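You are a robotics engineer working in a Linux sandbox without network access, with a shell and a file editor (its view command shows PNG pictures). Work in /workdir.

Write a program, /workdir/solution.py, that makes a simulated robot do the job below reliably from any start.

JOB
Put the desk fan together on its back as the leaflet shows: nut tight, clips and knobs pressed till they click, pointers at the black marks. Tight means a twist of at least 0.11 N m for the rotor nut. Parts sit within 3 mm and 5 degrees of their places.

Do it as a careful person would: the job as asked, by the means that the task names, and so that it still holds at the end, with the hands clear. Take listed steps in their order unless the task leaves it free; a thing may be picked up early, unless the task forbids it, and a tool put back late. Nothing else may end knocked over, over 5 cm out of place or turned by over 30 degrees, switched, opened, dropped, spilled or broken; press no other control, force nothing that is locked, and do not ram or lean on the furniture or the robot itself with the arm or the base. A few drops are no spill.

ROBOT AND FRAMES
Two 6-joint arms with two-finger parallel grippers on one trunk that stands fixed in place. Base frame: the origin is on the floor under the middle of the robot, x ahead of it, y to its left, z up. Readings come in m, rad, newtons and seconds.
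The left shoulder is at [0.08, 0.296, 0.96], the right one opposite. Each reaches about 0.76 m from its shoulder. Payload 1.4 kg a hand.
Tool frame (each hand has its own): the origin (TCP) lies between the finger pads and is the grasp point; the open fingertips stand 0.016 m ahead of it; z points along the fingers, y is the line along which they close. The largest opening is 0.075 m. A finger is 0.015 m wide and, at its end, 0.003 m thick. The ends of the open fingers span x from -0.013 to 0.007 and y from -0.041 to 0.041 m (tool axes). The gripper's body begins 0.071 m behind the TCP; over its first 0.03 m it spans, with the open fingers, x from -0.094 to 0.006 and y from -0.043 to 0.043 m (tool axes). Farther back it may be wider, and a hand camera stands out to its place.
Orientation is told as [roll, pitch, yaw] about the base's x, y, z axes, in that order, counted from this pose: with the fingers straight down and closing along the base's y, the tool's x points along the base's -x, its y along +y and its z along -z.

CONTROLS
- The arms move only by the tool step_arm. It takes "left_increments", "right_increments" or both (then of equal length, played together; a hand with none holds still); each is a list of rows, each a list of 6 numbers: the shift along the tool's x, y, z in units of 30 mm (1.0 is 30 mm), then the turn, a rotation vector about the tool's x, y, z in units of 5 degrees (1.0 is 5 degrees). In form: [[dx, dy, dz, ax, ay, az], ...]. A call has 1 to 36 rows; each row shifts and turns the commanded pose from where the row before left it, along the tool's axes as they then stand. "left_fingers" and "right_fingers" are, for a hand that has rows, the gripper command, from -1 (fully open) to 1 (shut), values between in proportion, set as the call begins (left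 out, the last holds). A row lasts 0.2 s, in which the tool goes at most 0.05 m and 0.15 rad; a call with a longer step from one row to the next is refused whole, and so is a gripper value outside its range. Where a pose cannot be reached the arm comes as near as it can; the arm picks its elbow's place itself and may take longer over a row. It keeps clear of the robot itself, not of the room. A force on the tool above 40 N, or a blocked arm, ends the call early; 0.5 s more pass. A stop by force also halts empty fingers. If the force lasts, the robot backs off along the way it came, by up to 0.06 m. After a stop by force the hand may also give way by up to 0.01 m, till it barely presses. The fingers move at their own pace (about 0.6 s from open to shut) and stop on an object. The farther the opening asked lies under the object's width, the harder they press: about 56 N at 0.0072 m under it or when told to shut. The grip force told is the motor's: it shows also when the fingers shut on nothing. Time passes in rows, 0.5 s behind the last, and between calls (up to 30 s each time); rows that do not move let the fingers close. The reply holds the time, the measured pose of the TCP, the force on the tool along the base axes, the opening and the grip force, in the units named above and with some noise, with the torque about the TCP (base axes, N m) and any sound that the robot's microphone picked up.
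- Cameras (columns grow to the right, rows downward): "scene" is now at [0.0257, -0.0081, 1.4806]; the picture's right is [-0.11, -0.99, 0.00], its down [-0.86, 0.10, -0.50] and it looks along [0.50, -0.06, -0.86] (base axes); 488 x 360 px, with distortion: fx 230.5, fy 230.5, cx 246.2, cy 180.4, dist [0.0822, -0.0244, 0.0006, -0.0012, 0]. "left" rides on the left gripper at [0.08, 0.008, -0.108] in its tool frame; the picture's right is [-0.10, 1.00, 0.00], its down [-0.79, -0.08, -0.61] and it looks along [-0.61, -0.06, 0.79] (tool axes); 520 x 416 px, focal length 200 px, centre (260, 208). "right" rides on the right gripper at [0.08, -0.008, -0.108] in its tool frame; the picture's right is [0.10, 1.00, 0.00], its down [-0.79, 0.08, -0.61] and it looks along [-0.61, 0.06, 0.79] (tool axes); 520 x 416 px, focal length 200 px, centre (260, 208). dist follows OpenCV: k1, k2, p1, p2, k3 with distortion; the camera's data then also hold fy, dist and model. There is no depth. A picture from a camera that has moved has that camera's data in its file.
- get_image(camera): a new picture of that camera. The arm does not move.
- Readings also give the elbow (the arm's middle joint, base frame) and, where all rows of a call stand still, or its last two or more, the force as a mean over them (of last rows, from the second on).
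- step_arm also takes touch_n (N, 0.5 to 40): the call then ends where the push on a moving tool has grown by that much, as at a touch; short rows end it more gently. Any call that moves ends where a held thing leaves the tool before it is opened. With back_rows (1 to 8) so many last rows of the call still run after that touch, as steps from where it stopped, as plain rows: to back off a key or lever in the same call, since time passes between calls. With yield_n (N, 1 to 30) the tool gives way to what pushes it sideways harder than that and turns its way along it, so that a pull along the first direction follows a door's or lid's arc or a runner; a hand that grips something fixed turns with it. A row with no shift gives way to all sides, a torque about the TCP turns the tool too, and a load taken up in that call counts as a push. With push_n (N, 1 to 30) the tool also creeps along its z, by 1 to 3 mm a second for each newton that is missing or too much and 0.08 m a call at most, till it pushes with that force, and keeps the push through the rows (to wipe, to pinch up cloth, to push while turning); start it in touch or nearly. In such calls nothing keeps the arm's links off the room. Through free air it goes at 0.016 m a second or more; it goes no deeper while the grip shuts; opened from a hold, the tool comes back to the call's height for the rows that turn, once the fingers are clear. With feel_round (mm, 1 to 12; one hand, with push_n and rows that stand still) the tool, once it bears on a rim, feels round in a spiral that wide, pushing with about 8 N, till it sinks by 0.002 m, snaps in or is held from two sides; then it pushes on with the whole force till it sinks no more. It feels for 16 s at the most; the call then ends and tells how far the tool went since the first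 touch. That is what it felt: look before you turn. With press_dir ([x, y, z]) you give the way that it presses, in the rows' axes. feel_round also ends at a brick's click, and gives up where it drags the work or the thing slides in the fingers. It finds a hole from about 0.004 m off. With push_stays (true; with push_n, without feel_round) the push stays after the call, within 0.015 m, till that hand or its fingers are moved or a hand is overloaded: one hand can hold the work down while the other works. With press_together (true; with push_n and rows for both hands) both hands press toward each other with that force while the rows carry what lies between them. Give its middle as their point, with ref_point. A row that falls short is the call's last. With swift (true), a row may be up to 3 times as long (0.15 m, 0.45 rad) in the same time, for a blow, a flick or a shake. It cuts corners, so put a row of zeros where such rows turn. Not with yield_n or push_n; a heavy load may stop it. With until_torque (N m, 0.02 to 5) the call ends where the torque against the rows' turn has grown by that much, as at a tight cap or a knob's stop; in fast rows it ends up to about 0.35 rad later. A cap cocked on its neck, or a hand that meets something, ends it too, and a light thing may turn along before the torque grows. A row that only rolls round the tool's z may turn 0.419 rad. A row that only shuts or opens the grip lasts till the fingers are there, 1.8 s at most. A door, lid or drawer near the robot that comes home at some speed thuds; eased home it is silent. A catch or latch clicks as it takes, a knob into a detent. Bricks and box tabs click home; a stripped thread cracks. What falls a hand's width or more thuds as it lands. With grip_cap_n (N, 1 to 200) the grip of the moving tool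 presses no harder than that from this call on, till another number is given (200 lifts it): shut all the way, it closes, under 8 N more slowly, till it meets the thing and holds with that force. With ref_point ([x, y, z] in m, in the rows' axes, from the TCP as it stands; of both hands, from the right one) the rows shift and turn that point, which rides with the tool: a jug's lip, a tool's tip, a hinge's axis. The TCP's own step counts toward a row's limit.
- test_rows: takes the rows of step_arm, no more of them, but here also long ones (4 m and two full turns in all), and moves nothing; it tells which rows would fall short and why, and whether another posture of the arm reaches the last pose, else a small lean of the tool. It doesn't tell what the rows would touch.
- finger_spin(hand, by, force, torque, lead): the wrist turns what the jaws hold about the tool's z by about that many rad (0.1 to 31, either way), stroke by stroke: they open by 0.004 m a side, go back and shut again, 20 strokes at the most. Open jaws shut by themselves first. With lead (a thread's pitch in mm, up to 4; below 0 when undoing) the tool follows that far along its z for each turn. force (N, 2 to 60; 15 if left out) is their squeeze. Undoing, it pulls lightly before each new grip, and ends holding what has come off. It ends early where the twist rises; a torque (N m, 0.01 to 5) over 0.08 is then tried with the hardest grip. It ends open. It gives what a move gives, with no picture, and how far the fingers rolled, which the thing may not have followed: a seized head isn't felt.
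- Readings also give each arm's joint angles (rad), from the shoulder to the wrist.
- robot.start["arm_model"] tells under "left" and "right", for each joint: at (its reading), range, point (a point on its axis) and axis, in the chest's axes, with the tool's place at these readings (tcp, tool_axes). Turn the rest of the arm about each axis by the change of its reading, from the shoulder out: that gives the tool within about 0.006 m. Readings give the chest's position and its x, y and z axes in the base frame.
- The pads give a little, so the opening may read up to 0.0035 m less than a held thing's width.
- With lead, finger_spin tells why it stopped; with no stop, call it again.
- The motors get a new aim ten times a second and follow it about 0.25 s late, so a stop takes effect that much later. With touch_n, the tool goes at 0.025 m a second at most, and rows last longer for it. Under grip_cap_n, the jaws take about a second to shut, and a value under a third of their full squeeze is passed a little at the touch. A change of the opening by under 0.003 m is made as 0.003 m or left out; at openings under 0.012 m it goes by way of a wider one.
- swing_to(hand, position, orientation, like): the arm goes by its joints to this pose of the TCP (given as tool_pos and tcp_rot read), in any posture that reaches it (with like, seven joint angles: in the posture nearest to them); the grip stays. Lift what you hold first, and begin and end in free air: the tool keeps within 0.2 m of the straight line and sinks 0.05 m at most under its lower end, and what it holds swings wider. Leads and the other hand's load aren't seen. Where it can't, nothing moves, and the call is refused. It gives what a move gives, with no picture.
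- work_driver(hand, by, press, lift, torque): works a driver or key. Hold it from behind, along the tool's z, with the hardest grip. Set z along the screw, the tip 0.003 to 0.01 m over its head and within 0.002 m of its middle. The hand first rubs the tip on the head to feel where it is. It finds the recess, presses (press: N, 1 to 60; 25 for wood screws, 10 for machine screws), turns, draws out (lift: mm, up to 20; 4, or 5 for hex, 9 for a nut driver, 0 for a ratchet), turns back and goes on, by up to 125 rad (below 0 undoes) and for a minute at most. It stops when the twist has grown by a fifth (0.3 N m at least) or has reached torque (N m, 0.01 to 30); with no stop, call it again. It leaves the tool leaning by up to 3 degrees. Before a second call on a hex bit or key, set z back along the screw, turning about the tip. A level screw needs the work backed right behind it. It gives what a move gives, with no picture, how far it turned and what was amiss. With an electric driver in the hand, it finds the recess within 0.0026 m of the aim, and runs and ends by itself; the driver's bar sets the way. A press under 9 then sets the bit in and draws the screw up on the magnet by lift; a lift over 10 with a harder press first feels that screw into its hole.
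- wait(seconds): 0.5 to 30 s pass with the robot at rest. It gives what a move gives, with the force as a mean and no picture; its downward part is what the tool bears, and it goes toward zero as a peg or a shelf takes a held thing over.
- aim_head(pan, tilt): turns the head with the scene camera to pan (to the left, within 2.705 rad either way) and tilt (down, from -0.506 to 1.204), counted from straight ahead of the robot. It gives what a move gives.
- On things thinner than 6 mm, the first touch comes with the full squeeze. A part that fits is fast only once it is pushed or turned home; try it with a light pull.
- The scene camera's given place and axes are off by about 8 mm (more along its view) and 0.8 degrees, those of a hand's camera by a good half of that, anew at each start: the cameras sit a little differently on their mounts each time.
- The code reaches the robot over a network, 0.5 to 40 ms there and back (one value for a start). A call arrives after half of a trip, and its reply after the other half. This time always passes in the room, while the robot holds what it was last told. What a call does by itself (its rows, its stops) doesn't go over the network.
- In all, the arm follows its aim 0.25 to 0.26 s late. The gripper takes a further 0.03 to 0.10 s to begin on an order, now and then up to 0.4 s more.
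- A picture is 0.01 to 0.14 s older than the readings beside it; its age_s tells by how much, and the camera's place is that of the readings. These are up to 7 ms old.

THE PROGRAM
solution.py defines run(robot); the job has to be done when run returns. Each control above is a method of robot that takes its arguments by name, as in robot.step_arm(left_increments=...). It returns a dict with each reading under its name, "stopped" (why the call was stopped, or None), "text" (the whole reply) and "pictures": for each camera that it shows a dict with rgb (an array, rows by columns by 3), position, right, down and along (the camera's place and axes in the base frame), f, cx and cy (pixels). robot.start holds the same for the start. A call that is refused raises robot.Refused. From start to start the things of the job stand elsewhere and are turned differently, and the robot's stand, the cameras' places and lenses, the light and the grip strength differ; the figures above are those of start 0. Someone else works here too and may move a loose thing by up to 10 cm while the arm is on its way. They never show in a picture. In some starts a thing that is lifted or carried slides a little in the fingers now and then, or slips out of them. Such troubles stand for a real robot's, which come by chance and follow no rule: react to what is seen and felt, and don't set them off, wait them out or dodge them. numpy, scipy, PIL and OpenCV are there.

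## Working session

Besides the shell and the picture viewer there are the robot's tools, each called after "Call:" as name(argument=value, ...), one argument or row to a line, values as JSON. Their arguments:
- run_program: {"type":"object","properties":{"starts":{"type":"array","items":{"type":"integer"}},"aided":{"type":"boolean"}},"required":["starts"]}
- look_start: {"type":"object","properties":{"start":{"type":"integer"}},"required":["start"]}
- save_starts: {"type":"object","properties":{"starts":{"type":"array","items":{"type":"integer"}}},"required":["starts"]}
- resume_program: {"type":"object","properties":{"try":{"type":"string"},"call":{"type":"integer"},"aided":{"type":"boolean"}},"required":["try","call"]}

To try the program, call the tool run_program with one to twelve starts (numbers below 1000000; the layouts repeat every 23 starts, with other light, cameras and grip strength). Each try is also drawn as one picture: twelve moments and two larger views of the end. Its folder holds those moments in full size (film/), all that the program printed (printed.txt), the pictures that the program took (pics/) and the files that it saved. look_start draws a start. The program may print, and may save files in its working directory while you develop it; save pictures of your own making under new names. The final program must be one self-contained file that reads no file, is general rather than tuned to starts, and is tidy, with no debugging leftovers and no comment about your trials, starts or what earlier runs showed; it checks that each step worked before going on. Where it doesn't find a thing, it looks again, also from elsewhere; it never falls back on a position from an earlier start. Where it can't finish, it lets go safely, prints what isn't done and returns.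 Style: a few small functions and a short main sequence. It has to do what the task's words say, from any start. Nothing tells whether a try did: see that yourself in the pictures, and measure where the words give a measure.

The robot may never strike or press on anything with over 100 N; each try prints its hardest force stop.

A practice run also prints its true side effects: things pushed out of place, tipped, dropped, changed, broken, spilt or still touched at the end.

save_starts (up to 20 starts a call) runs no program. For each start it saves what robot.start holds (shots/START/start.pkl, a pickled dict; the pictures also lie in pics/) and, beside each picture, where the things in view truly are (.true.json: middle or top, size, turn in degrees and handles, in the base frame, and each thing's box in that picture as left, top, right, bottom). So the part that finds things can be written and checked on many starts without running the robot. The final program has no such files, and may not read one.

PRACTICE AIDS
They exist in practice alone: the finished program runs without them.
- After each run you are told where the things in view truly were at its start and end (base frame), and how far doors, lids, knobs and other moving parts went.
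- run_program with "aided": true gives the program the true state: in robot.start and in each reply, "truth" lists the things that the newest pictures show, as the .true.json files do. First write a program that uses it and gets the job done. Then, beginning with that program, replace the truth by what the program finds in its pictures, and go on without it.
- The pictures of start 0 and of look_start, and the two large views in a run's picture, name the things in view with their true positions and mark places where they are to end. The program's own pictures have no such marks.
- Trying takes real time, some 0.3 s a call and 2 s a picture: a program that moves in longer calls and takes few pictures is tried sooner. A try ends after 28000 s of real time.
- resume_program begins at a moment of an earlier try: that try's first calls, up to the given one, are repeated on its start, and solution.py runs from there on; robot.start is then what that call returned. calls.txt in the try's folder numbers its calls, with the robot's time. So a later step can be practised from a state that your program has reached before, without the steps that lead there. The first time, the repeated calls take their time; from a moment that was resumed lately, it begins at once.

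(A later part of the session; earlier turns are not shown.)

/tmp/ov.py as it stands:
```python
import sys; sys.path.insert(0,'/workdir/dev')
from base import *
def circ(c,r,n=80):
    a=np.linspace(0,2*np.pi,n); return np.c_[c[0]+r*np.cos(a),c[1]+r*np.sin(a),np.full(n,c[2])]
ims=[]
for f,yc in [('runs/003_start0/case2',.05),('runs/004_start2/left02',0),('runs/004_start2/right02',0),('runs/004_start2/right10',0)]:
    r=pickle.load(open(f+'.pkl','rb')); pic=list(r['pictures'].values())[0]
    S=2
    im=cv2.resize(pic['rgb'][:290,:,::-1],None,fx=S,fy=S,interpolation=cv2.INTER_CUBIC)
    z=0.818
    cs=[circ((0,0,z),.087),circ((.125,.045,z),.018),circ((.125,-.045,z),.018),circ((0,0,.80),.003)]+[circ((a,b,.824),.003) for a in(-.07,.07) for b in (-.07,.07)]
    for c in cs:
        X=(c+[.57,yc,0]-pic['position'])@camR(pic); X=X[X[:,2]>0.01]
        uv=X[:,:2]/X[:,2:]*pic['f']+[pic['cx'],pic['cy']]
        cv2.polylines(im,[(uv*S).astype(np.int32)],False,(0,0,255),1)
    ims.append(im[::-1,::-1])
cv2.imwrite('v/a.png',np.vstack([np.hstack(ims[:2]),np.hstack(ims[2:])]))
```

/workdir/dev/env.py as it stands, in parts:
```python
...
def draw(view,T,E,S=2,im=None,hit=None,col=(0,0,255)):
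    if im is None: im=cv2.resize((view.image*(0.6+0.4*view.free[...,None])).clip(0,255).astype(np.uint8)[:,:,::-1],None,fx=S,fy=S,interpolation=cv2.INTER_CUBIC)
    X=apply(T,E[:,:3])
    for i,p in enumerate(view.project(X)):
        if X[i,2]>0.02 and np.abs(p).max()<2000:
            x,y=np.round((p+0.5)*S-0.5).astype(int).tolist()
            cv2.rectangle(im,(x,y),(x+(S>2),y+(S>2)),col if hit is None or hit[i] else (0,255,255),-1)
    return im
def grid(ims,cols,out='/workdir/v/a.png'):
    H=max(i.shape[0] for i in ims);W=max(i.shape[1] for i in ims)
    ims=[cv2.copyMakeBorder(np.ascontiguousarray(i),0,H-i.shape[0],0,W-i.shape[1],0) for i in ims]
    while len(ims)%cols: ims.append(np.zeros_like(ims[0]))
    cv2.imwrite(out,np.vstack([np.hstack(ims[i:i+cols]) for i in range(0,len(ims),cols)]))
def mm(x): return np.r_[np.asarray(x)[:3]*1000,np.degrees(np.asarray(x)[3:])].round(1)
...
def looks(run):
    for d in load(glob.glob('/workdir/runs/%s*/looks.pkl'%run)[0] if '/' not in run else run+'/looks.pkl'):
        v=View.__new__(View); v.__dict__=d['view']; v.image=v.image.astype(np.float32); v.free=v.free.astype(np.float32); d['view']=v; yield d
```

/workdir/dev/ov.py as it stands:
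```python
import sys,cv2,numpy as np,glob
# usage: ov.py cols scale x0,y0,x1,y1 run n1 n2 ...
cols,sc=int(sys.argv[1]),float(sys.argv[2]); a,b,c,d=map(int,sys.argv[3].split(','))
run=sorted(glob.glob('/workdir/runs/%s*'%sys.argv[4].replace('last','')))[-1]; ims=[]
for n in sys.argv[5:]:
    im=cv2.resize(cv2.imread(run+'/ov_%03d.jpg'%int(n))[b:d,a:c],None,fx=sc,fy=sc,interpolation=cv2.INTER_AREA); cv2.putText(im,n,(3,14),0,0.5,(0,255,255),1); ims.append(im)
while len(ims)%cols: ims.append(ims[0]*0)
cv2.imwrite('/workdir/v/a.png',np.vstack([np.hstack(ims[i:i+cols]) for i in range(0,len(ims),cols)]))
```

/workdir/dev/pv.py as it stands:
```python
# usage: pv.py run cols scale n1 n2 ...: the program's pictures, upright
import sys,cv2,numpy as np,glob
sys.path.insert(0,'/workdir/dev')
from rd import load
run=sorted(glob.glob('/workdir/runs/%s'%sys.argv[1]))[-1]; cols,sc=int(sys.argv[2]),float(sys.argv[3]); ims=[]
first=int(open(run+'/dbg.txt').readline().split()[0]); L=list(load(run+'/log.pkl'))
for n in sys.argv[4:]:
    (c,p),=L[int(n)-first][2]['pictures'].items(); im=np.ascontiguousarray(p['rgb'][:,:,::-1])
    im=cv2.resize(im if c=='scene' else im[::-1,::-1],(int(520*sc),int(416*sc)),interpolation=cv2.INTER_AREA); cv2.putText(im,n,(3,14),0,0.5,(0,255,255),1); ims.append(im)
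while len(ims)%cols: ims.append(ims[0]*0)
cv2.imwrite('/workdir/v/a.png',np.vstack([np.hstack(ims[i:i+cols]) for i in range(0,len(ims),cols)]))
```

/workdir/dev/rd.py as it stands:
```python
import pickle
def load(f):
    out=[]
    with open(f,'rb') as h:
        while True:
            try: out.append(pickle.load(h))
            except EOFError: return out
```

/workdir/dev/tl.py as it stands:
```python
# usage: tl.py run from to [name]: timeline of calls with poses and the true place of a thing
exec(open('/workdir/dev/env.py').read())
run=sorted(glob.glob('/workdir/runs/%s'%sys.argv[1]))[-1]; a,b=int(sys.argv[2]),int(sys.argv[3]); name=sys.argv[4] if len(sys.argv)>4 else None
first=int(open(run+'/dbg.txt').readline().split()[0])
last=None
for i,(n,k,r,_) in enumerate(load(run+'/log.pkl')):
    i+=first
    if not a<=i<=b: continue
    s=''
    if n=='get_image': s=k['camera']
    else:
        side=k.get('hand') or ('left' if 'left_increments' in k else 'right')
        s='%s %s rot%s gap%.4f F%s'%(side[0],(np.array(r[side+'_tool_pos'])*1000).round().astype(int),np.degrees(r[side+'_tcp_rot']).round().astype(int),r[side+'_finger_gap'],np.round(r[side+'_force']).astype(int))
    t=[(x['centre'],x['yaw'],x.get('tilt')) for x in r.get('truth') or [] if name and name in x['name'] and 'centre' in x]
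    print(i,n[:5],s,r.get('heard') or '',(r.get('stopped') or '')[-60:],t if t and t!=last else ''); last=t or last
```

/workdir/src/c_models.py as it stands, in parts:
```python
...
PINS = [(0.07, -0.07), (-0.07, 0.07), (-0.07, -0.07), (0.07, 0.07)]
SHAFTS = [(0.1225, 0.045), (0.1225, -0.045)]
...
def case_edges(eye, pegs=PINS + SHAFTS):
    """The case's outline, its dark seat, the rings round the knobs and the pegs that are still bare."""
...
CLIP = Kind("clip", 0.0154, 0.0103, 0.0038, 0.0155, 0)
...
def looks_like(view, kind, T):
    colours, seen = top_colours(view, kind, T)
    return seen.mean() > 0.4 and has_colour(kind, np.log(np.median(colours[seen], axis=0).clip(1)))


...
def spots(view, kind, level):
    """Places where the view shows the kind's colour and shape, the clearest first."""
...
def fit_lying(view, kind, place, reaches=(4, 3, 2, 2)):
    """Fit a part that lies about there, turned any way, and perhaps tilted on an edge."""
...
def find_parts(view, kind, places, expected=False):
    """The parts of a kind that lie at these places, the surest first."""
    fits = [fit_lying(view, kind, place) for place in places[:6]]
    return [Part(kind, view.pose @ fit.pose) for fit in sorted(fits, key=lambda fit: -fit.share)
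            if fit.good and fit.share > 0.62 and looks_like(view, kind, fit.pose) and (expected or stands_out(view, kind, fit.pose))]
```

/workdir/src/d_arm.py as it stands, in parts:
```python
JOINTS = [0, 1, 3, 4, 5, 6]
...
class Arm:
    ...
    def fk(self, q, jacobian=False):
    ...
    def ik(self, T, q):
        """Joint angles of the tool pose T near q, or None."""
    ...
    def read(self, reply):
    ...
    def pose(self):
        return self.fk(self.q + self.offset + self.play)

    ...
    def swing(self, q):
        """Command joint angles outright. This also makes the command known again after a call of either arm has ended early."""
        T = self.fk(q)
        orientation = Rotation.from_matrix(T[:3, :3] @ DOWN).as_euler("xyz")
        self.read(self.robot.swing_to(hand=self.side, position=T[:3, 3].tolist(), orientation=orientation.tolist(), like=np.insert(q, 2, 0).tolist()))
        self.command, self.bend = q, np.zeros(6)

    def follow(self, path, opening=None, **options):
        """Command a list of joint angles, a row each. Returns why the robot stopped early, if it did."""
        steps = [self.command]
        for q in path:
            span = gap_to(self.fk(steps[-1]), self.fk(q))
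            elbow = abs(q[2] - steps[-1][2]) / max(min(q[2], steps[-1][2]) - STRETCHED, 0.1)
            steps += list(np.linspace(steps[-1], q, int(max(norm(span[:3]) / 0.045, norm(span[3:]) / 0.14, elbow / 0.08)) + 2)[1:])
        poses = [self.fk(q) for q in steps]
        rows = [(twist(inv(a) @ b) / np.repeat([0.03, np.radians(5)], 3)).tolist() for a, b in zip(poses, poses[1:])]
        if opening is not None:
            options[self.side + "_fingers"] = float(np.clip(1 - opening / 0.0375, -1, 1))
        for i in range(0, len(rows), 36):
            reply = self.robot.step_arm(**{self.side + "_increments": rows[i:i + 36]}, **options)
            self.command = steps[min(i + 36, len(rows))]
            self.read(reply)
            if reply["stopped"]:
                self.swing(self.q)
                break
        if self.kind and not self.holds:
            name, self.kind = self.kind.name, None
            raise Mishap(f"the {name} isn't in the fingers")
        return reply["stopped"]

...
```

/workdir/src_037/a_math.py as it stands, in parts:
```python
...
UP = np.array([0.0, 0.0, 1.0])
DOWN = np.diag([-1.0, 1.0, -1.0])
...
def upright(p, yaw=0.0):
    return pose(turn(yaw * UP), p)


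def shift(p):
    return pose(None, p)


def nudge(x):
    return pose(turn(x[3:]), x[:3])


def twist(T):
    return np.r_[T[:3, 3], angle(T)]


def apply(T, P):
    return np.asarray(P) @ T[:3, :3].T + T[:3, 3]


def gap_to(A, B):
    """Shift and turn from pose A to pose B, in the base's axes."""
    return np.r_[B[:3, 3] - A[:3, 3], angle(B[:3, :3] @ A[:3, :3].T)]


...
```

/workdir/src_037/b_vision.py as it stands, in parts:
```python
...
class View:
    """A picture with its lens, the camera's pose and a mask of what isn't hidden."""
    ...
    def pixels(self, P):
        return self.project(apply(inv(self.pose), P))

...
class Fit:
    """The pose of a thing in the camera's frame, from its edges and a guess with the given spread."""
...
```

```bash
cd /workdir && python dev/tl.py 038_start31 340 392 "grille clip" | sed 's/(\[0.51, -0.2, 0.754\], 180.0, 0), //; s/(\[0.495, -0.265, 0.754\], 180.0, 0), //; s/(\[0.576, -0.44, 0.746\], 76.0, 0), //' | cut -c1-220; grep -n "HEARD" runs/038_start31/dbg.txt; python - <<'E'
exec(open('/workdir/dev/env.py').read())
L=list(load('/workdir/runs/038_start31/log.pkl'))
for i in (347,348,349,350,351,352): print(i,L[i][0],L[i][2]['text'][:900],'\n')
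E
```

```text
340 step_ l [587  32 851] rot[ -3 -38 -33] gap0.0297 F[ 2 -1 -1]   [([0.588, 0.031, 0.834], 166.0, 1)]
341 step_ l [588  32 854] rot[ -3 -38 -33] gap0.0297 F[-4  1 -1]   [([0.589, 0.03, 0.837], 166.0, 0)]
342 get_i left   
343 get_i left   
344 step_ l [590  32 846] rot[ -3 -39 -32] gap0.0297 F[10 -4  0]   [([0.591, 0.029, 0.829], 167.0, 1)]
345 step_ l [589  32 843] rot[ -3 -39 -33] gap0.0297 F[-2  0  4]   [([0.591, 0.029, 0.828], 167.0, 1)]
346 get_i left   
347 step_ l [587  35 836] rot[ -3 -38 -32] gap0.0297 F[ 3 -1  8]   [([0.589, 0.031, 0.823], 167.0, 0)]
348 get_i left   [([0.589, 0.031, 0.822], 167.0, 0)]
349 get_i left   
350 step_ l [586  35 833] rot[ -3 -37 -32] gap0.0297 F[-6  0 13]   
351 step_ l [588  32 838] rot[ -3 -38 -33] gap0.0297 F[0 0 2]   arm was blocked; the commanded pose is now the measured one [([0.59, 0.03, 0.822], 167.0, 0)]
352 swing l [589  32 839] rot[ -2 -38 -33] gap0.0297 F[-2  0 -1]   [([0.59, 0.031, 0.822], 167.0, 0)]
353 step_ l [590  32 838] rot[ -2 -39 -33] gap0.0297 F[-2  1  2]   arm was blocked; the commanded pose is now the measured one [([0.592, 0.03, 0.822], 167.0, 0)]
354 swing l [590  32 839] rot[ -2 -39 -33] gap0.0297 F[ 2 -2  2]   
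355 step_ l [590  32 838] rot[ -2 -39 -33] gap0.0297 F[-6  2  2]   arm was blocked; the commanded pose is now the measured one [([0.592, 0.029, 0.822], 167.0, 0)]
356 swing l [590  32 839] rot[ -2 -39 -33] gap0.0297 F[ 2 -2  2]   
357 step_ l [590  31 839] rot[ -2 -39 -33] gap0.0297 F[1 0 0]   
358 step_ l [590  32 839] rot[ -2 -39 -33] gap0.0448 F[ 1 -2  0]   
359 step_ l [588  31 863] rot[ -2 -39 -33] gap0.0448 F[ 5 -1 -2]   
360 get_i left   
361 step_ l [590  31 846] rot[ -2 -39 -32] gap0.0448 F[-4  2  0]   
362 step_ l [590  32 845] rot[ -2 -39 -32] gap0.0294 F[-5  2  1]   [([0.592, 0.03, 0.822], 167.0, 0)]
363 step_ l [588  34 840] rot[ -2 -38 -32] gap0.0294 F[-2  0 14]   
364 step_ l [591  31 846] rot[ -2 -39 -33] gap0.0290 F[-2  0  1]   arm was blocked; the commanded pose is now the measured one [([0.594, 0.029, 0.822], 167.0, 0)]
365 swing l [592  32 846] rot[ -2 -39 -33] gap0.0290 F[-4  3  0]   [([0.594, 0.03, 0.822], 167.0, 0)]
366 step_ l [593  31 845] rot[ -1 -40 -33] gap0.0290 F[-2  1  1]   arm was blocked; the commanded pose is now the measured one [([0.595, 0.029, 0.822], 167.0, 0)]
367 swing l [593  31 846] rot[ -1 -40 -33] gap0.0290 F[2 0 1]   
368 step_ l [593  30 845] rot[ -1 -41 -34] gap0.0290 F[-6  2  3]   arm was blocked; the commanded pose is now the measured one [([0.596, 0.029, 0.822], 167.0, 0)]
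369 swing l [594  30 846] rot[ -1 -41 -34] gap0.0290 F[-1  0  1]   
370 step_ l [594  30 846] rot[ -1 -41 -34] gap0.0290 F[-2  2 -1]   [([0.596, 0.029, 0.822], 168.0, 0)]
371 step_ l [594  30 846] rot[ -1 -41 -34] gap0.0451 F[-2  2  0]   
372 step_ l [592  31 868] rot[ -1 -40 -33] gap0.0451 F[ 0  0 -2]   
373 get_i left   
374 step_ l [594  30 845] rot[ -2 -39 -33] gap0.0451 F[-3  1  1]   
375 step_ l [594  30 844] rot[ -2 -39 -33] gap0.0297 F[-4  2  1]   [([0.596, 0.027, 0.822], 167.0, 0)]
376 step_ l [592  31 839] rot[ -2 -38 -33] gap0.0297 F[ 2  0 15]   
377 step_ l [595  30 844] rot[ -2 -39 -33] gap0.0297 F[ 1 -1  3]   arm was blocked; the commanded pose is now the measured one [([0.597, 0.026, 0.822], 168.0, 0)]
378 swing l [595  29 845] rot[ -2 -39 -34] gap0.0297 F[-4  2  0]   
379 step_ l [596  29 844] rot[ -2 -40 -34] gap0.0297 F[-3  1  2]   arm was blocked; the commanded pose is now the measured one [([0.599, 0.026, 0.822], 168.0, 0)]
380 swing l [597  29 845] rot[ -2 -40 -34] gap0.0297 F[-4  2  1]   
381 step_ l [596  27 844] rot[ -2 -40 -34] gap0.0294 F[-7  5  2]   arm was blocked; the commanded pose is now the measured one [([0.494, -0.265, 0.754], 180.0, 0), ([0.599, 0.025, 0.822], 168.0, 0)]
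382 swing l [596  28 845] rot[ -2 -40 -34] gap0.0294 F[ 3 -1 -1]   [([0.494, -0.265, 0.754], 180.0, 0), ([0.598, 0.026, 0.822], 168.0, 0)]
383 step_ l [596  28 845] rot[ -2 -40 -34] gap0.0294 F[ 0  0 -1]   
384 step_ l [596  28 845] rot[ -2 -40 -34] gap0.0444 F[1 0 1]   
385 step_ l [594  29 867] rot[ -2 -39 -34] gap0.0444 F[-6  3 -2]   
386 get_i left   
387 get_i left   
388 step_ l [594  29 867] rot[ -2 -39 -34] gap0.0444 F[0 0 0]   
389 step_ l [594  29 867] rot[ -2 -39 -34] gap0.0444 F[-2  2  0]   
390 step_ l [591  31 879] rot[ -2 -38 -34] gap0.0444 F[ 3 -1 -2]   
391 get_i left   
392 step_ l [336 355 998] rot[ -3 -13  -1] gap0.0444 F[-2  0 -3]   
347 step_arm t: 613.8
left_tool_pos: [0.5866, 0.0349, 0.8357]
left_tcp_rot: [-0.045, -0.656, -0.567]
left_force: [3.2, -1.3, 8.5]
left_moment: [-0.24, -0.3, 0.05]
left_finger_gap: 0.0297
left_grasp_force: 53.8
left_joint angles: [0.44, 0.951, 0.0, 1.103, 0.44, 1.447, -0.101]
left_elbow: [0.2719, 0.2001, 1.1129]
right_tool_pos: [0.3357, -0.361, 0.9999]
right_tcp_rot: [0.007, -0.224, 0.033]
right_force: [0.8, -0.6, 0.1]
right_moment: [0.04, -0.02, -0.01]
right_finger_gap: 0.0546
right_grasp_force: 0.0
right_joint angles: [-0.216, 0.003, 0.0, 1.728, 1.196, 1.51, -0.243]
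right_elbow: [0.0811, -0.305, 1.224]
left joints allow a turn about the tool's z of: [1.92, -2.094]
chest position: [0.0, -0.0, 0.9601]
chest axes: [[1.0, 0.0, 0.0], [0.0, 1.0, 0.0001], [0.0, -0.0001, 1.0]]
head pan, tilt: [0.0, 0.85] 

348 get_image taken 

349 get_image taken 

350 step_arm t: 615.3
left_tool_pos: [0.5855, 0.0352, 0.8326]
left_tcp_rot: [-0.044, -0.646, -0.567]
left_force: [-5.5, 0.4, 13.4]
left_moment: [-0.02, -0.06, 0.04]
left_finger_gap: 0.0297
left_grasp_force: 53.7
left_joint angles: [0.44, 0.958, 0.0, 1.096, 0.45, 1.45, -0.101]
left_elbow: [0.2729, 0.1989, 1.1119]
right_tool_pos: [0.3358, -0.361, 1.0]
right_tcp_rot: [0.007, -0.224, 0.033]
right_force: [1.4, -0.9, -0.5]
right_moment: [0.0, -0.07, -0.01]
right_finger_gap: 0.0546
right_grasp_force: 0.1
right_joint angles: [-0.216, 0.003, 0.0, 1.726, 1.196, 1.51, -0.243]
right_elbow: [0.0808, -0.3039, 1.2239]
left joints allow a turn about the tool's z of: [1.92, -2.094]
chest position: [-0.0002, -0.0, 0.9601]
chest axes: [[1.0, 0.0, 0.0002], [0.0, 1.0, 0.0], [-0.0002, 0.0, 1.0]]
head pan, tilt: [0.0, 0.85] 

351 step_arm t: 617.0
left_tool_pos: [0.5883, 0.0319, 0.8381]
left_tcp_rot: [-0.044, -0.67, -0.571]
left_force: [-0.4, 0.5, 1.5]
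left_moment: [0.07, 0.03, -0.07]
left_finger_gap: 0.0297
left_grasp_force: 53.6
left_joint angles: [0.443, 0.949, 0.0, 1.1, 0.431, 1.449, -0.101]
left_elbow: [0.2721, 0.199, 1.1138]
right_tool_pos: [0.3359, -0.3608, 0.9998]
right_tcp_rot: [0.007, -0.224, 0.033]
right_force: [0.1, 0.2, 0.6]
right_moment: [-0.02, 0.02, 0.02]
right_finger_gap: 0.0546
right_grasp_force: 0.0
right_joint angles: [-0.216, 0.005, 0.0, 1.728, 1.194, 1.51, -0.243]
right_elbow: [0.0809, -0.3049, 1.224]
left joints allow a turn about the tool's z of: [1.92, -2.094]
chest position: [0.0, -0.0, 0.9601]
chest axes: [[1.0, 0.0, 0.0], [0.0, 1.0, 0.0], [0.0, 0.0, 1.0]]
head pan, tilt: [0.0, 0.85]
stops so far: 1
stopped in row 3 (left hand): the arm was blocked; the commanded pose is now the measured one 

352 swing_to t: 617.7
left_tool_pos: [0.5886, 0.0318, 0.8389]
left_tcp_rot: [-0.042, -0.67, -0.572]
left_force: [-1.5, 0.4, -0.6]
left_moment: [0.09, -0.06, -0.02]
left_finger_gap: 0.0297
left_grasp_force: 54.0
left_joint angles: [0.443, 0.949, 0.0, 1.098, 0.433, 1.449, -0.101]
left_elbow: [0.2721, 0.199, 1.1138]
right_tool_pos: [0.3359, -0.3608, 0.9998]
right_tcp_rot: [0.007, -0.224, 0.033]
right_force: [-0.1, 0.2, -0.4]
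right_moment: [-0.01, -0.02, -0.03]
right_finger_gap: 0.0546
right_grasp_force: 0.0
right_joint angles: [-0.216, 0.005, 0.0, 1.728, 1.194, 1.51, -0.243]
right_elbow: [0.0809, -0.3049, 1.224]
chest position: [0.0, -0.0, 0.9601]
chest axes: [[1.0, 0.0, 0.0], [0.0, 1.0, 0.0], [0.0, 0.0, 1.0]]
head pan, tilt: [0.0, 0.85]
stops so far: 1 
```

```bash
cd /workdir && cat > /tmp/blk.py <<'E'
exec(open('/workdir/dev/env.py').read())
class R: pass
rows=[]
for run in sorted(glob.glob('/workdir/runs/03[278]*')):
    L=list(load(run+'/log.pkl')); r=R(); r.start=L[0][2]
    arms={s:Arm(r,s) for s in ('left','right')}
    cmd={s:arms[s].fk(arms[s].q) for s in arms}; qc={s:arms[s].q.copy() for s in arms}
    for i,(n,k,rep,_) in enumerate(L[1:],1):
        if n=='swing_to':
            s=k['hand']; cmd[s]=pose(Rotation.from_euler('xyz',k['orientation']).as_matrix()@DOWN,k['position']); qc[s]=np.array(k['like'])[JOINTS]
        elif n=='step_arm':
            s='left' if 'left_increments' in k else 'right'; a=arms[s]
            before=a.q.copy()
            for row in k[s+'_increments']:
                cmd[s]=cmd[s]@nudge(np.array(row)*np.repeat([0.03,np.radians(5)],3))
                q=a.ik(cmd[s],qc[s]); qc[s]=q if q is not None else qc[s]
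            blocked='blocked' in (rep['stopped'] or '')
            if not blocked: a.read(rep)
            e=gap_to(a.fk(a.q),cmd[s])
            if norm(e[:3])>0.075 and (blocked or not rep['stopped']): rows.append((blocked,round(norm(e[:3]),3),round(norm(e[3:]),2),(qc[s]-a.q).round(2),rep[s+'_force'][2],run[-11:],i,len(k[s+'_increments'])))
            a.read(rep)
for b in (False,True):
    x=sorted([r for r in rows if r[0]==b],key=lambda r:r[1])
    print(b,len(x))
    for r in (x[-14:] if not b else x[:22]): print(*r)
x=sorted([r for r in rows if not r[0]],key=lambda r:r[2]); print(); [print(*r) for r in x[-5:]]
E
python /tmp/blk.py
```

```text
False 162
False 0.114 0.32 [-0.    0.1   0.05  0.18  0.01 -0.  ] 13.6 038_start31 1271 3
False 0.115 0.34 [ 0.    0.12  0.07  0.14 -0.01 -0.  ] 17.7 032_start13 489 3
False 0.116 0.33 [-0.    0.1   0.05  0.18 -0.    0.  ] 14.0 037_start10 408 3
False 0.116 0.33 [-0.    0.12  0.08  0.13  0.    0.  ] 18.6 038_start26 304 3
False 0.117 0.3 [-0.    0.17  0.08  0.05 -0.01  0.  ] 27.1 /032_start3 581 3
False 0.117 0.32 [ 0.    0.16  0.08  0.08  0.02 -0.01] 25.3 037_start14 361 3
False 0.12 0.35 [ 0.    0.12  0.07  0.15 -0.    0.01] 18.8 037_start18 441 3
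False 0.12 0.35 [ 0.    0.13  0.07  0.15 -0.   -0.  ] 18.7 038_start29 382 3
False 0.121 0.35 [ 0.    0.13  0.07  0.15 -0.01  0.  ] 16.5 /032_start3 486 3
False 0.122 0.35 [-0.    0.13  0.07  0.15  0.   -0.  ] 16.8 /037_start5 425 3
False 0.122 0.36 [-0.    0.13  0.07  0.16  0.01 -0.  ] 18.2 038_start28 360 3
False 0.127 0.37 [-0.    0.13  0.08  0.16  0.   -0.  ] 19.5 /032_start6 324 3
False 0.13 0.38 [-0.    0.13  0.08  0.17 -0.   -0.  ] 17.4 /032_start0 356 3
False 0.131 0.38 [ 0.    0.14  0.07  0.18 -0.    0.01] 17.4 038_start26 381 3
True 45
True 0.116 0.33 [-0.    0.1   0.05  0.17 -0.   -0.  ] -0.2 038_start31 504 3
True 0.116 0.33 [-0.    0.1   0.06  0.17 -0.   -0.  ] 0.2 038_start31 773 3
True 0.116 0.33 [-0.    0.1   0.06  0.17 -0.   -0.  ] 0.1 038_start31 1024 3
True 0.116 0.33 [-0.    0.1   0.06  0.17 -0.   -0.  ] 0.4 038_start31 1073 3
True 0.116 0.33 [-0.    0.1   0.05  0.17 -0.   -0.  ] -0.8 038_start31 1108 3
True 0.117 0.33 [-0.    0.1   0.06  0.17 -0.   -0.  ] 0.7 038_start31 434 3
True 0.117 0.33 [-0.    0.1   0.05  0.17  0.   -0.  ] 0.1 038_start31 467 3
True 0.117 0.33 [-0.    0.1   0.06  0.17 -0.01 -0.  ] 0.2 038_start31 653 3
True 0.117 0.33 [-0.    0.1   0.06  0.17 -0.   -0.  ] 0.1 038_start31 810 3
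True 0.117 0.33 [-0.    0.1   0.06  0.17  0.01 -0.  ] 0.1 038_start31 864 3
True 0.117 0.33 [-0.    0.1   0.05  0.18  0.01 -0.  ] 0.4 038_start31 875 3
True 0.117 0.33 [-0.    0.1   0.06  0.17  0.01 -0.  ] 0.1 038_start31 898 3
True 0.117 0.33 [-0.    0.1   0.06  0.18 -0.   -0.  ] 1.2 038_start31 1049 3
True 0.117 0.33 [-0.    0.1   0.06  0.17 -0.   -0.  ] 0.1 038_start31 1060 3
True 0.117 0.33 [-0.    0.1   0.05  0.17 -0.01 -0.  ] 0.5 038_start31 1121 3
True 0.118 0.33 [ 0.    0.1   0.06  0.17 -0.    0.  ] -1.1 037_start10 454 3
True 0.118 0.33 [-0.    0.1   0.06  0.17 -0.01 -0.  ] 0.7 038_start31 582 3
True 0.118 0.33 [-0.    0.1   0.06  0.17 -0.01 -0.  ] 0.6 038_start31 664 3
True 0.118 0.33 [-0.    0.1   0.06  0.17 -0.   -0.  ] 0.9 038_start31 724 3
True 0.118 0.33 [-0.    0.1   0.06  0.17  0.01 -0.  ] -0.1 038_start31 911 3
True 0.118 0.33 [-0.    0.1   0.06  0.18  0.01 -0.  ] -0.6 038_start31 1258 3
True 0.119 0.33 [-0.    0.1   0.06  0.17  0.01 -0.  ] 1.4 038_start31 944 3

False 0.12 0.35 [ 0.    0.13  0.07  0.15 -0.   -0.  ] 18.7 038_start29 382 3
False 0.122 0.36 [-0.    0.13  0.07  0.16  0.01 -0.  ] 18.2 038_start28 360 3
False 0.127 0.37 [-0.    0.13  0.08  0.16  0.   -0.  ] 19.5 /032_start6 324 3
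False 0.13 0.38 [-0.    0.13  0.08  0.17 -0.   -0.  ] 17.4 /032_start0 356 3
False 0.131 0.38 [ 0.    0.14  0.07  0.18 -0.    0.01] 17.4 038_start26 381 3
```

```bash
cd /workdir && for s in 10 30 32 29; do grep "loose" runs/038_start$s/dbg.txt | cut -c1-400;  grep "pick clip\|MISHAP\|search" runs/038_start$s/dbg.txt | cut -c1-120; done; python dev/ov.py 3 0.33 0,0,1560,1248 038_start10 379 419 428 436; cp v/a.png v/b.png; python dev/pv.py 038_start31 3 0.9 360 373 386
```

```text
21  loose grille [ 667 -194  750    0   -1] clip [ 529 -273  752    0    0] clip [ 616 -363  747    0    0] clip [ 528 -130  750    0    0] orange knob [449 312 749   0   0] rotor [651 241 749   0   0] nut [541 169 746   0   0] clip [490 229 752   0   0] blue knob [533 296 749   0   0]
329 pick clip left 1.9 [489.5 229.8 748.3   0.    0.    0. ] [-36.  32.]
357 pick clip right 0.75 [ 529.9 -271.4  750.    -0.     0.1   -0. ] [-0. 12.]
380 MISHAP the clip isn't where it was
387 pick clip right 2.2 [ 526.4 -127.7  747.8   -0.1    0.2    0. ] [-0. 36.]
411   search right None 0
414   search right (0.44, 0.28, 0.24, 0, 15) 1
416 pick clip right 1.29 [ 628.  -365.2  745.7   -2.9  -30.1   -1.4] [-1. 58.]
420 MISHAP the clip isn't where it was
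426   search right None 1
429 MISHAP the clip isn't where it was
437 MISHAP the clip isn't where it was
444 pick clip right 1.81 [ 621.7 -365.8  739.4   -0.     0.1    0. ] [-0. 28.]
21  loose grille [ 650 -260  742    0    0] clip [ 499 -259  744    0    0] clip [ 514 -192  742    0    0] clip [ 619 -425  738    0    0] rotor [645 176 743   0   0] nut [535 106 739   0   0] clip [486 168 743   0   0] blue knob [531 234 741   0   0] orange knob [470 233 744   0   0]
326 pick clip left 2.52 [488.  169.2 747.2   0.1  -0.    0. ] [ 0. 36.]
367 pick clip right 0.61 [ 500.8 -257.1  747.5   -0.     0.1    0. ] [-0.  8.]
371 MISHAP the clip isn't where it was
376 pick clip right 0.59 [ 514.3 -192.   747.1   -0.     0.1    0. ] [-0.  8.]
398 pick clip right 1.77 [ 559.2 -334.9  746.    -0.    -0.1    0. ] [-0. 28.]
421 MISHAP the clip isn't where it was
427   search right None 0
429   search right (0.44, 0.28, 0.24, 0, 15) 1
431 pick clip right 1.59 [ 623.4 -431.   741.    -0.     0.2   -0. ] [-0. 28.]
21  loose grille [ 648 -209  746    0    0] clip [ 475 -277  749    0    0] clip [ 511 -142  747    0    0] clip [ 604 -350  742    0    0] rotor [643 227 745   0   0] nut [531 157 742   0   0] clip [482 218 747   0   0] blue knob [527 284 744   0   0] orange knob [471 285 740   7 -18]
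40 MISHAP the rotor isn't where it was
317 pick clip left 2.0 [483.6 219.4 749.    0.   -0.   -0. ] [-36.  32.]
343 pick clip right 0.63 [ 477.5 -276.1  752.8    0.     0.1   -0. ] [0. 8.]
368 MISHAP the clip isn't where it was
376 MISHAP the clip isn't where it was
383 pick clip right 1.71 [ 509.2 -141.1  749.4   -0.1    0.1   -0. ] [-0. 32.]
407   search right None 0
410   search right (0.44, 0.28, 0.24, 0, 15) 1
412 pick clip right 1.46 [ 604.2 -354.2  744.3   -0.     0.1   -0. ] [-0. 24.]
21  loose grille [ 638 -283  745    0    0] clip [ 487 -275  748    0    0] clip [ 504 -209  745    0    0] clip [ 670 -443  742    0    0] rotor [650 154 746   0   0] nut [537  88 742   0   0] clip [491 152 747   0   0] blue knob [540 231 744   0   0] orange knob [478 217 746   0   0]
314 pick clip left 2.37 [492.5 148.1 745.8   0.    0.    0. ] [-12.  36.]
340 pick clip right 0.52 [ 487.3 -277.6  748.4    0.     0.1   -0. ] [0. 4.]
362 pick clip right 1.62 [ 504.  -214.3  745.5    0.    -0.    -0. ] [ 0. 28.]
389 MISHAP the clip isn't where it was
396 pick clip right 2.69 [ 674.9 -456.7  741.3   -0.1    0.     0. ] [-0. 40.][ WARN:0@0.057] global loadsave.cpp:275 findDecoder imread_('/workdir/runs/038_start10/ov_419.jpg'): can't open/read file: check file path/integrity
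Traceback (most recent call last):
  File "/workdir/dev/ov.py", line 6, in <module>
    im=cv2.resize(cv2.imread(run+'/ov_%03d.jpg'%int(n))[b:d,a:c],None,fx=sc,fy=sc,interpolation=cv2.INTER_AREA); cv2.putText(im,n,(3,14),0,0.5,(0,255,255),1); ims.append(im)
                  ~~~~~~~~~~~~~~~~~~~~~~~~~~~~~~~~~~~~~^^^^^^^^^
TypeError: 'NoneType' object is not subscriptable
```

View /workdir/v/b.png

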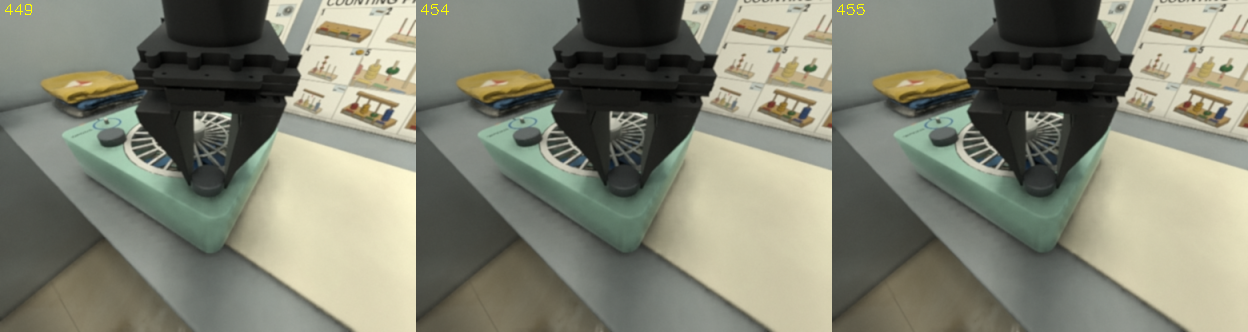

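View /workdir/v/a.png

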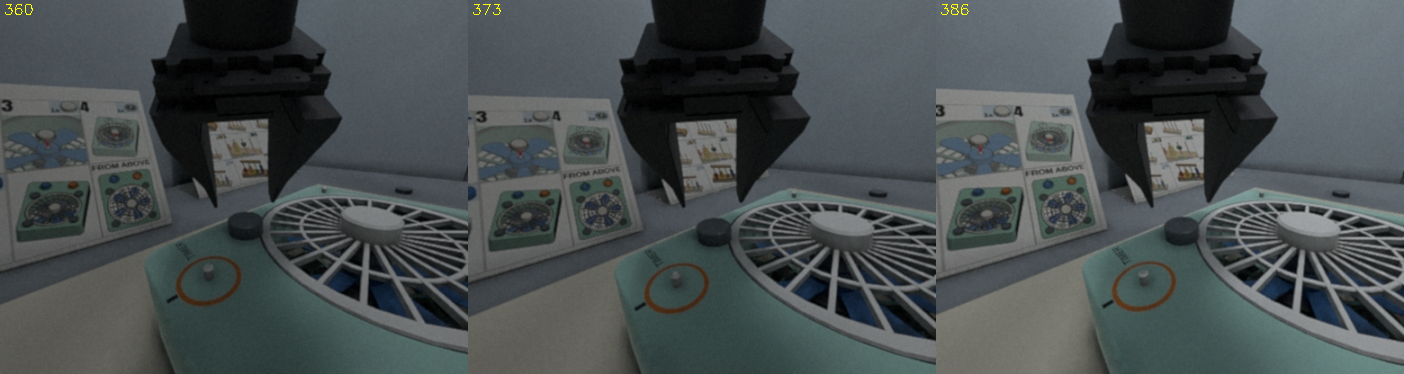

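```bash
cd /workdir && ls runs/038_start10/ov_3[789]* runs/038_start10/ov_4[0-4]* runs/038_start32/ov_3[67]* runs/038_start30/ov_4[12]* runs/038_start29/ov_38*; python dev/tl.py 038_start10 376 445 "grille clip" | grep "\[(" | cut -c1-250 | awk 'NR%4==1'; python dev/pv.py 038_start10 3 0.9 379 414 416 418 428 436
```

```text
runs/038_start10/ov_379.jpg
runs/038_start10/ov_389.jpg
runs/038_start10/ov_394.jpg
runs/038_start10/ov_396.jpg
runs/038_start10/ov_418.jpg
runs/038_start10/ov_428.jpg
runs/038_start10/ov_436.jpg
runs/038_start10/ov_446.jpg
runs/038_start29/ov_388.jpg
runs/038_start30/ov_420.jpg
runs/038_start32/ov_367.jpg
runs/038_start32/ov_375.jpg
376 step_ r [454 -66 856] rot[ 0 -6 32] gap0.0444 F[-1  0 -2]   [([0.509, -0.15, 0.754], 180.0, 0), ([0.45, -0.054, 0.822], -179.0, 0), ([0.592, -0.388, 0.746], 60.0, 0), ([0.599, 0.076, 0.822], -151.0, 0)]
395 step_ r [587 -72 851] rot[ -2 -30  19] gap0.0298 F[-3 -1  1]   [([0.586, -0.064, 0.851], 179.0, 0), ([0.45, -0.054, 0.822], -179.0, 0), ([0.592, -0.388, 0.746], 60.0, 0), ([0.599, 0.076, 0.822], -151.0, 0)]
403 step_ r [589 -73 829] rot[ -2 -31  20] gap0.0298 F[0 0 0]   [([0.588, -0.064, 0.829], 179.0, 1), ([0.45, -0.054, 0.822], -179.0, 0), ([0.592, -0.388, 0.746], 60.0, 0), ([0.599, 0.076, 0.822], -151.0, 0)]
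```

View /workdir/v/a.png

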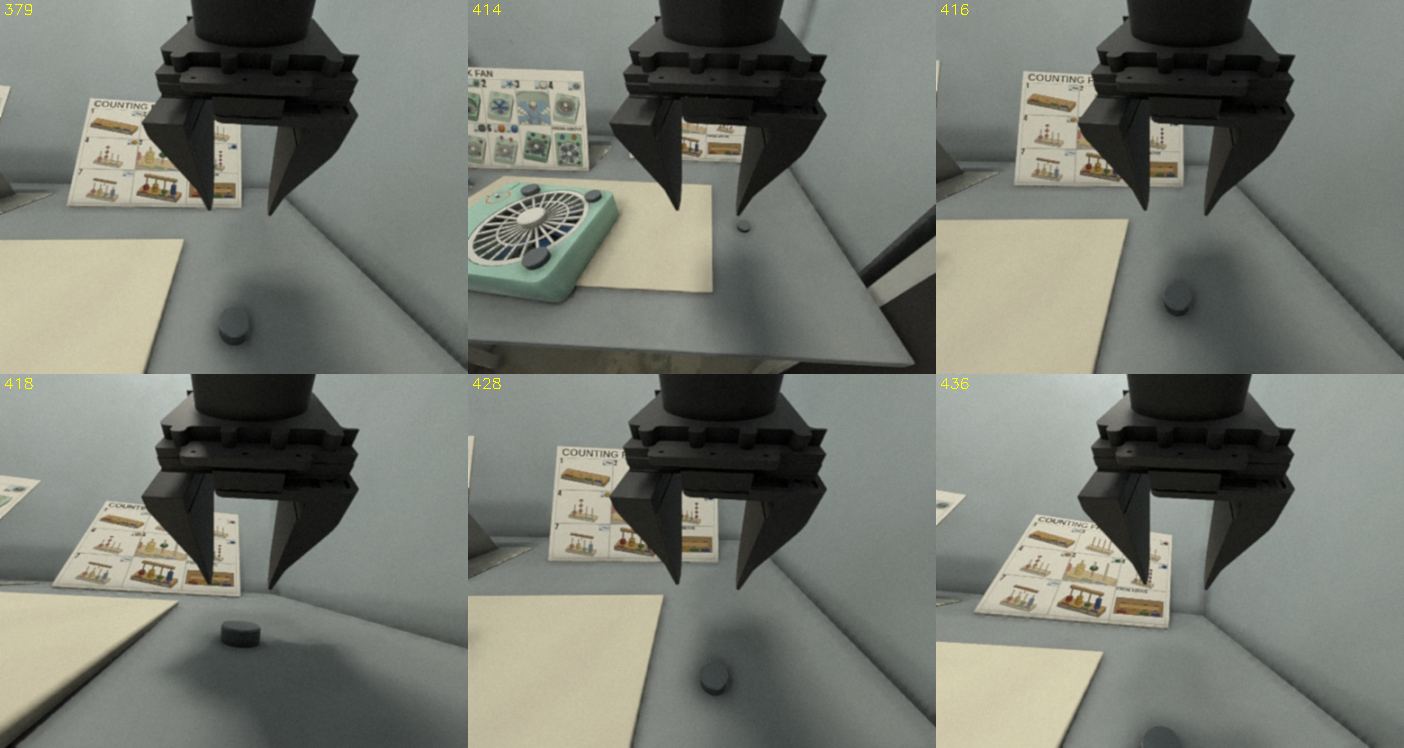

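```bash
cd /workdir && cat > dev/above.py <<'E'
# views from above a loose clip: why is it missed?
exec(open('/workdir/dev/env.py').read())
if not os.path.exists('/tmp/above.pkl'):
    out=[]
    for run in sorted(glob.glob('/workdir/runs/03[2378]*')):
        for d in looks(run):
            c=[x for x in d['truth'] or [] if 'case' in x['name']]
            if d['kind'] or d['n']<22 or d['tool'][2,3]<0.86: continue
            if c:
                W=upright(np.r_[c[0]['centre'][:2],0.748],np.radians(c[0]['yaw']+90))@shift([-0.025,0,0]); M=d['case']@inv(W)
                last=M
            else: M=np.eye(4)
            for x in d['truth']:
                if x['name']=='grille clip' and x['centre'][2]<0.76:
                    p=apply(M,np.array(x['centre'])-0.006*UP)
                    if norm(p[:2]-d['tool'][:2,3])<0.06 and d['gap']<0.047 and d['gap']>0.043:
                        out.append((run[-11:],d['n'],d['view'].__dict__,p,x,bool(c)))
    pickle.dump(out,open('/tmp/above.pkl','wb'))
D=pickle.load(open('/tmp/above.pkl','rb')); bad=[]; ims=[]
for run,n,dd,p,x,ok in D:
    v=View.__new__(View); v.__dict__=dd
    R=0.04 if ok else 0.06
    S=[s for s in spots(v,CLIP,p[2]) if norm(s-p)<R]
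    near=find_parts(v,CLIP,S,True)
    lean=near and round(np.degrees(np.arccos(min(1,near[0].pose[2,2]))))
    if not near or abs(lean-x['tilt'])>8:
        f=fit_lying(v,CLIP,S[0] if S else p)
        px=v.pixels(p+0.005*UP).round().astype(int)
        print(run,n,x['centre'],x['tilt'],'px',px,'spots',len(S),'lean',lean,'fit',f.good,f.count,round(f.share,2),looks_like(v,CLIP,f.pose))
        im=draw(v,f.pose,f.edges,4,hit=f.hit); a,b=(px*4).clip(120,[1960,1544]); ims.append(im[b-120:b+120,a-120:a+120][::-1,::-1])
print(len(D),len(ims)); grid(ims[:28],7)
E
python dev/above.py
```

```text
/032_start6 381 [0.687, -0.433, 0.746] 0 px [270  55] spots 5 lean [] fit False 24 0.38 True
/032_start6 384 [0.687, -0.433, 0.746] 0 px [270  54] spots 5 lean [] fit True 37 0.6 True
037_start10 381 [0.592, -0.388, 0.746] 0 px [266  56] spots 1 lean [] fit False 20 0.31 True
037_start10 382 [0.592, -0.388, 0.746] 0 px [266  56] spots 1 lean [] fit False 21 0.33 True
037_start10 385 [0.592, -0.388, 0.746] 0 px [264  56] spots 1 lean [] fit False 19 0.3 True
037_start10 484 [0.592, -0.388, 0.746] 0 px [257 118] spots 2 lean [] fit True 38 0.59 True
037_start17 360 [0.499, -0.418, 0.746] 0 px [281  66] spots 4 lean [] fit False 21 0.32 True
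037_start19 334 [0.623, -0.413, 0.746] 0 px [230  87] spots 2 lean 14 fit True 41 0.64 True
037_start19 335 [0.623, -0.413, 0.746] 0 px [230  87] spots 3 lean [] fit True 39 0.6 True
037_start19 338 [0.623, -0.413, 0.746] 0 px [231  81] spots 3 lean [] fit False 28 0.43 True
037_start19 342 [0.623, -0.413, 0.746] 0 px [267  96] spots 3 lean 30 fit True 35 0.62 True
037_start19 343 [0.623, -0.413, 0.746] 0 px [267  96] spots 3 lean [] fit True 33 0.52 True
037_start19 422 [0.623, -0.413, 0.746] 0 px [274  61] spots 3 lean [] fit False 17 0.26 True
038_start10 379 [0.592, -0.388, 0.746] 0 px [264  58] spots 1 lean [] fit False 19 0.3 True
038_start10 383 [0.592, -0.388, 0.746] 0 px [264  58] spots 1 lean [] fit False 28 0.44 True
038_start10 416 [0.592, -0.388, 0.746] 0 px [256  85] spots 1 lean [] fit True 38 0.6 True
038_start10 420 [0.592, -0.388, 0.746] 0 px [269  -6] spots 0 lean [] fit False 5 0.25 True
038_start10 423 [0.592, -0.388, 0.746] 0 px [268  -6] spots 0 lean [] fit False 5 0.24 True
038_start10 432 [0.592, -0.388, 0.746] 0 px [251  75] spots 1 lean [] fit False 28 0.44 True
038_start29 388 [0.687, -0.433, 0.746] 0 px [277  92] spots 5 lean [] fit True 40 0.62 True
038_start30 421 [0.615, -0.436, 0.746] 0 px [278 100] spots 1 lean [] fit False 16 0.25 True
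038_start30 424 [0.615, -0.436, 0.746] 0 px [277  98] spots 1 lean 35 fit True 41 0.73 True
038_start31 543 [0.509, -0.2, 0.754] 0 px [329 -34] spots 2 lean [] fit False 7 0.12 True
038_start31 681 [0.509, -0.2, 0.754] 0 px [280 -26] spots 2 lean [] fit False 7 0.12 True
038_start32 367 [0.601, -0.362, 0.746] 0 px [265  74] spots 3 lean [] fit False 21 0.32 True
209 25
```

View /workdir/v/a.png

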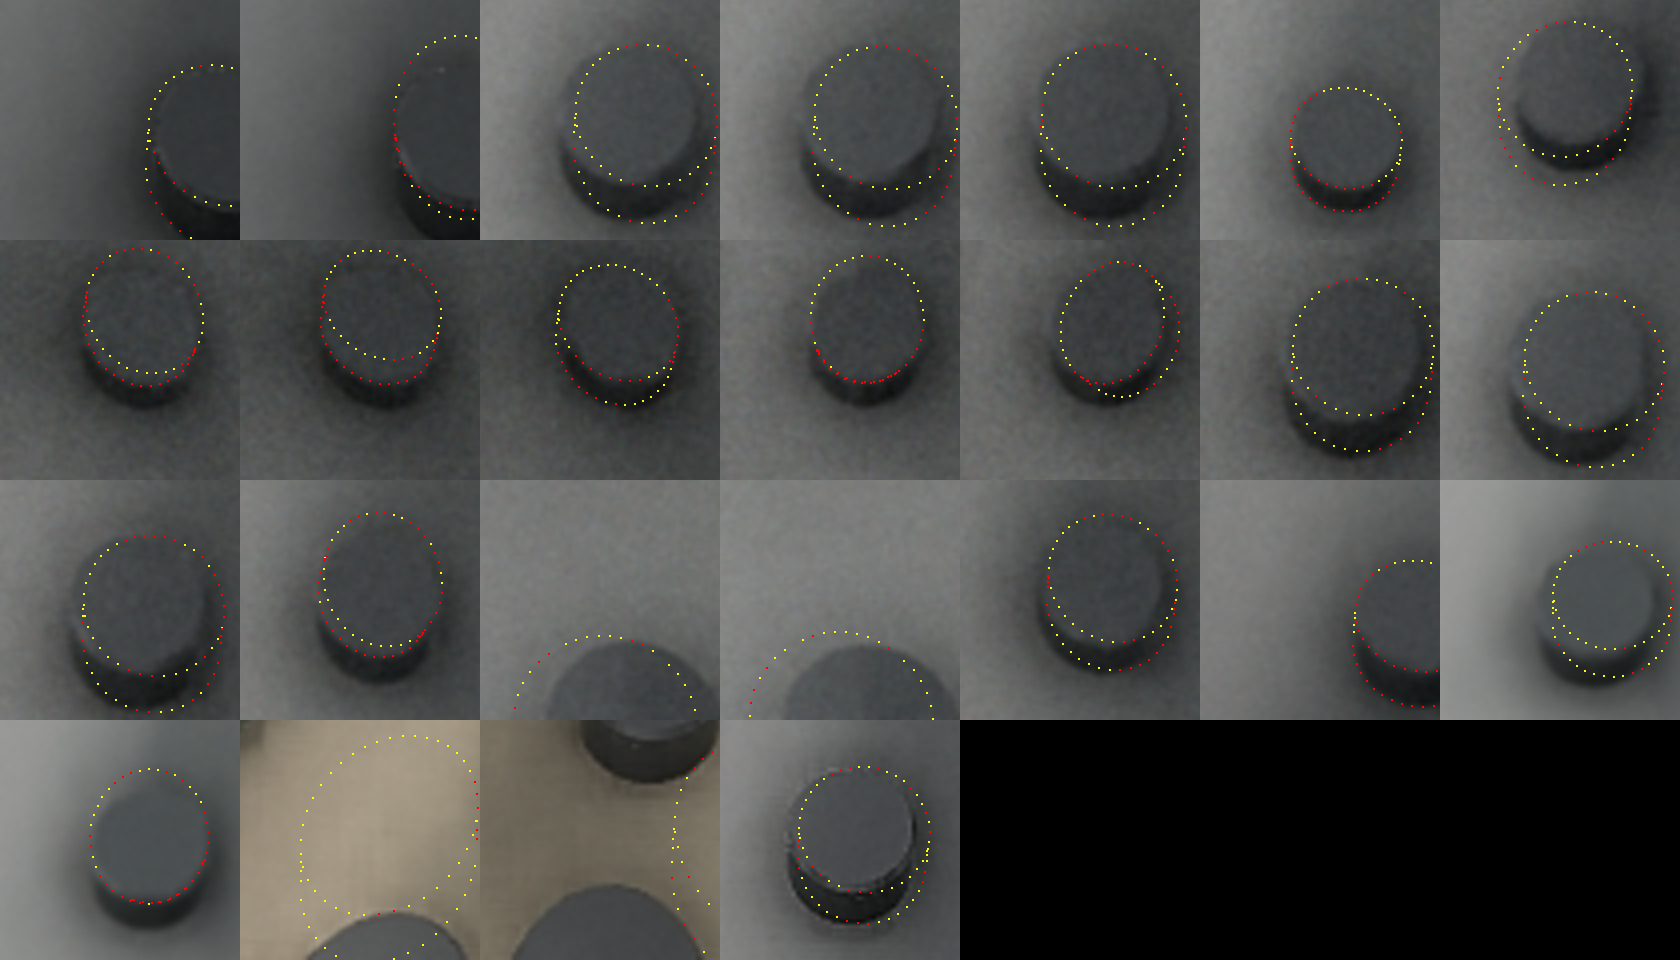

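```bash
cd /workdir && cat > /tmp/s31.py <<'E'
exec(open('/workdir/dev/env.py').read())
ims=[]
for d in looks('038_start31'):
    if d['n'] in (360,373,386,387,391):
        v=d['view']; g=inv(v.pose)@d['case']
        f=Fit(v,g,lambda e:case_edges(e,PINS+SHAFTS),[0.01,0.01,0.004,0.01,0.01,0.05],(8,5,3,2))
        print(d['n'],v.sighted,f.count,f.share,mm(twist(inv(g)@f.pose)))
        if d['n'] in (373,386): ims.append(draw(v,f.pose,f.edges,2,hit=f.hit)[::-1,::-1][300:])
grid(ims,1)
E
python /tmp/s31.py
```

```text
360 True 98 0.49 [-0.3 -2.6 -2.4 -0.9 -0.7  0.6]
373 True 113 0.5621890547263682 [-0.5 -0.7 -0.3 -0.3  0.1 -0.1]
386 False 94 0.46534653465346537 [-1.8 -4.9 -1.2 -0.9 -0.8 -0.5]
387 False 89 0.4405940594059406 [-1.7 -4.3 -1.  -0.6 -0.9 -0.5]
391 True 120 0.5882352941176471 [ 0.  -0.1  0.  -0.1 -0.   0. ]
```

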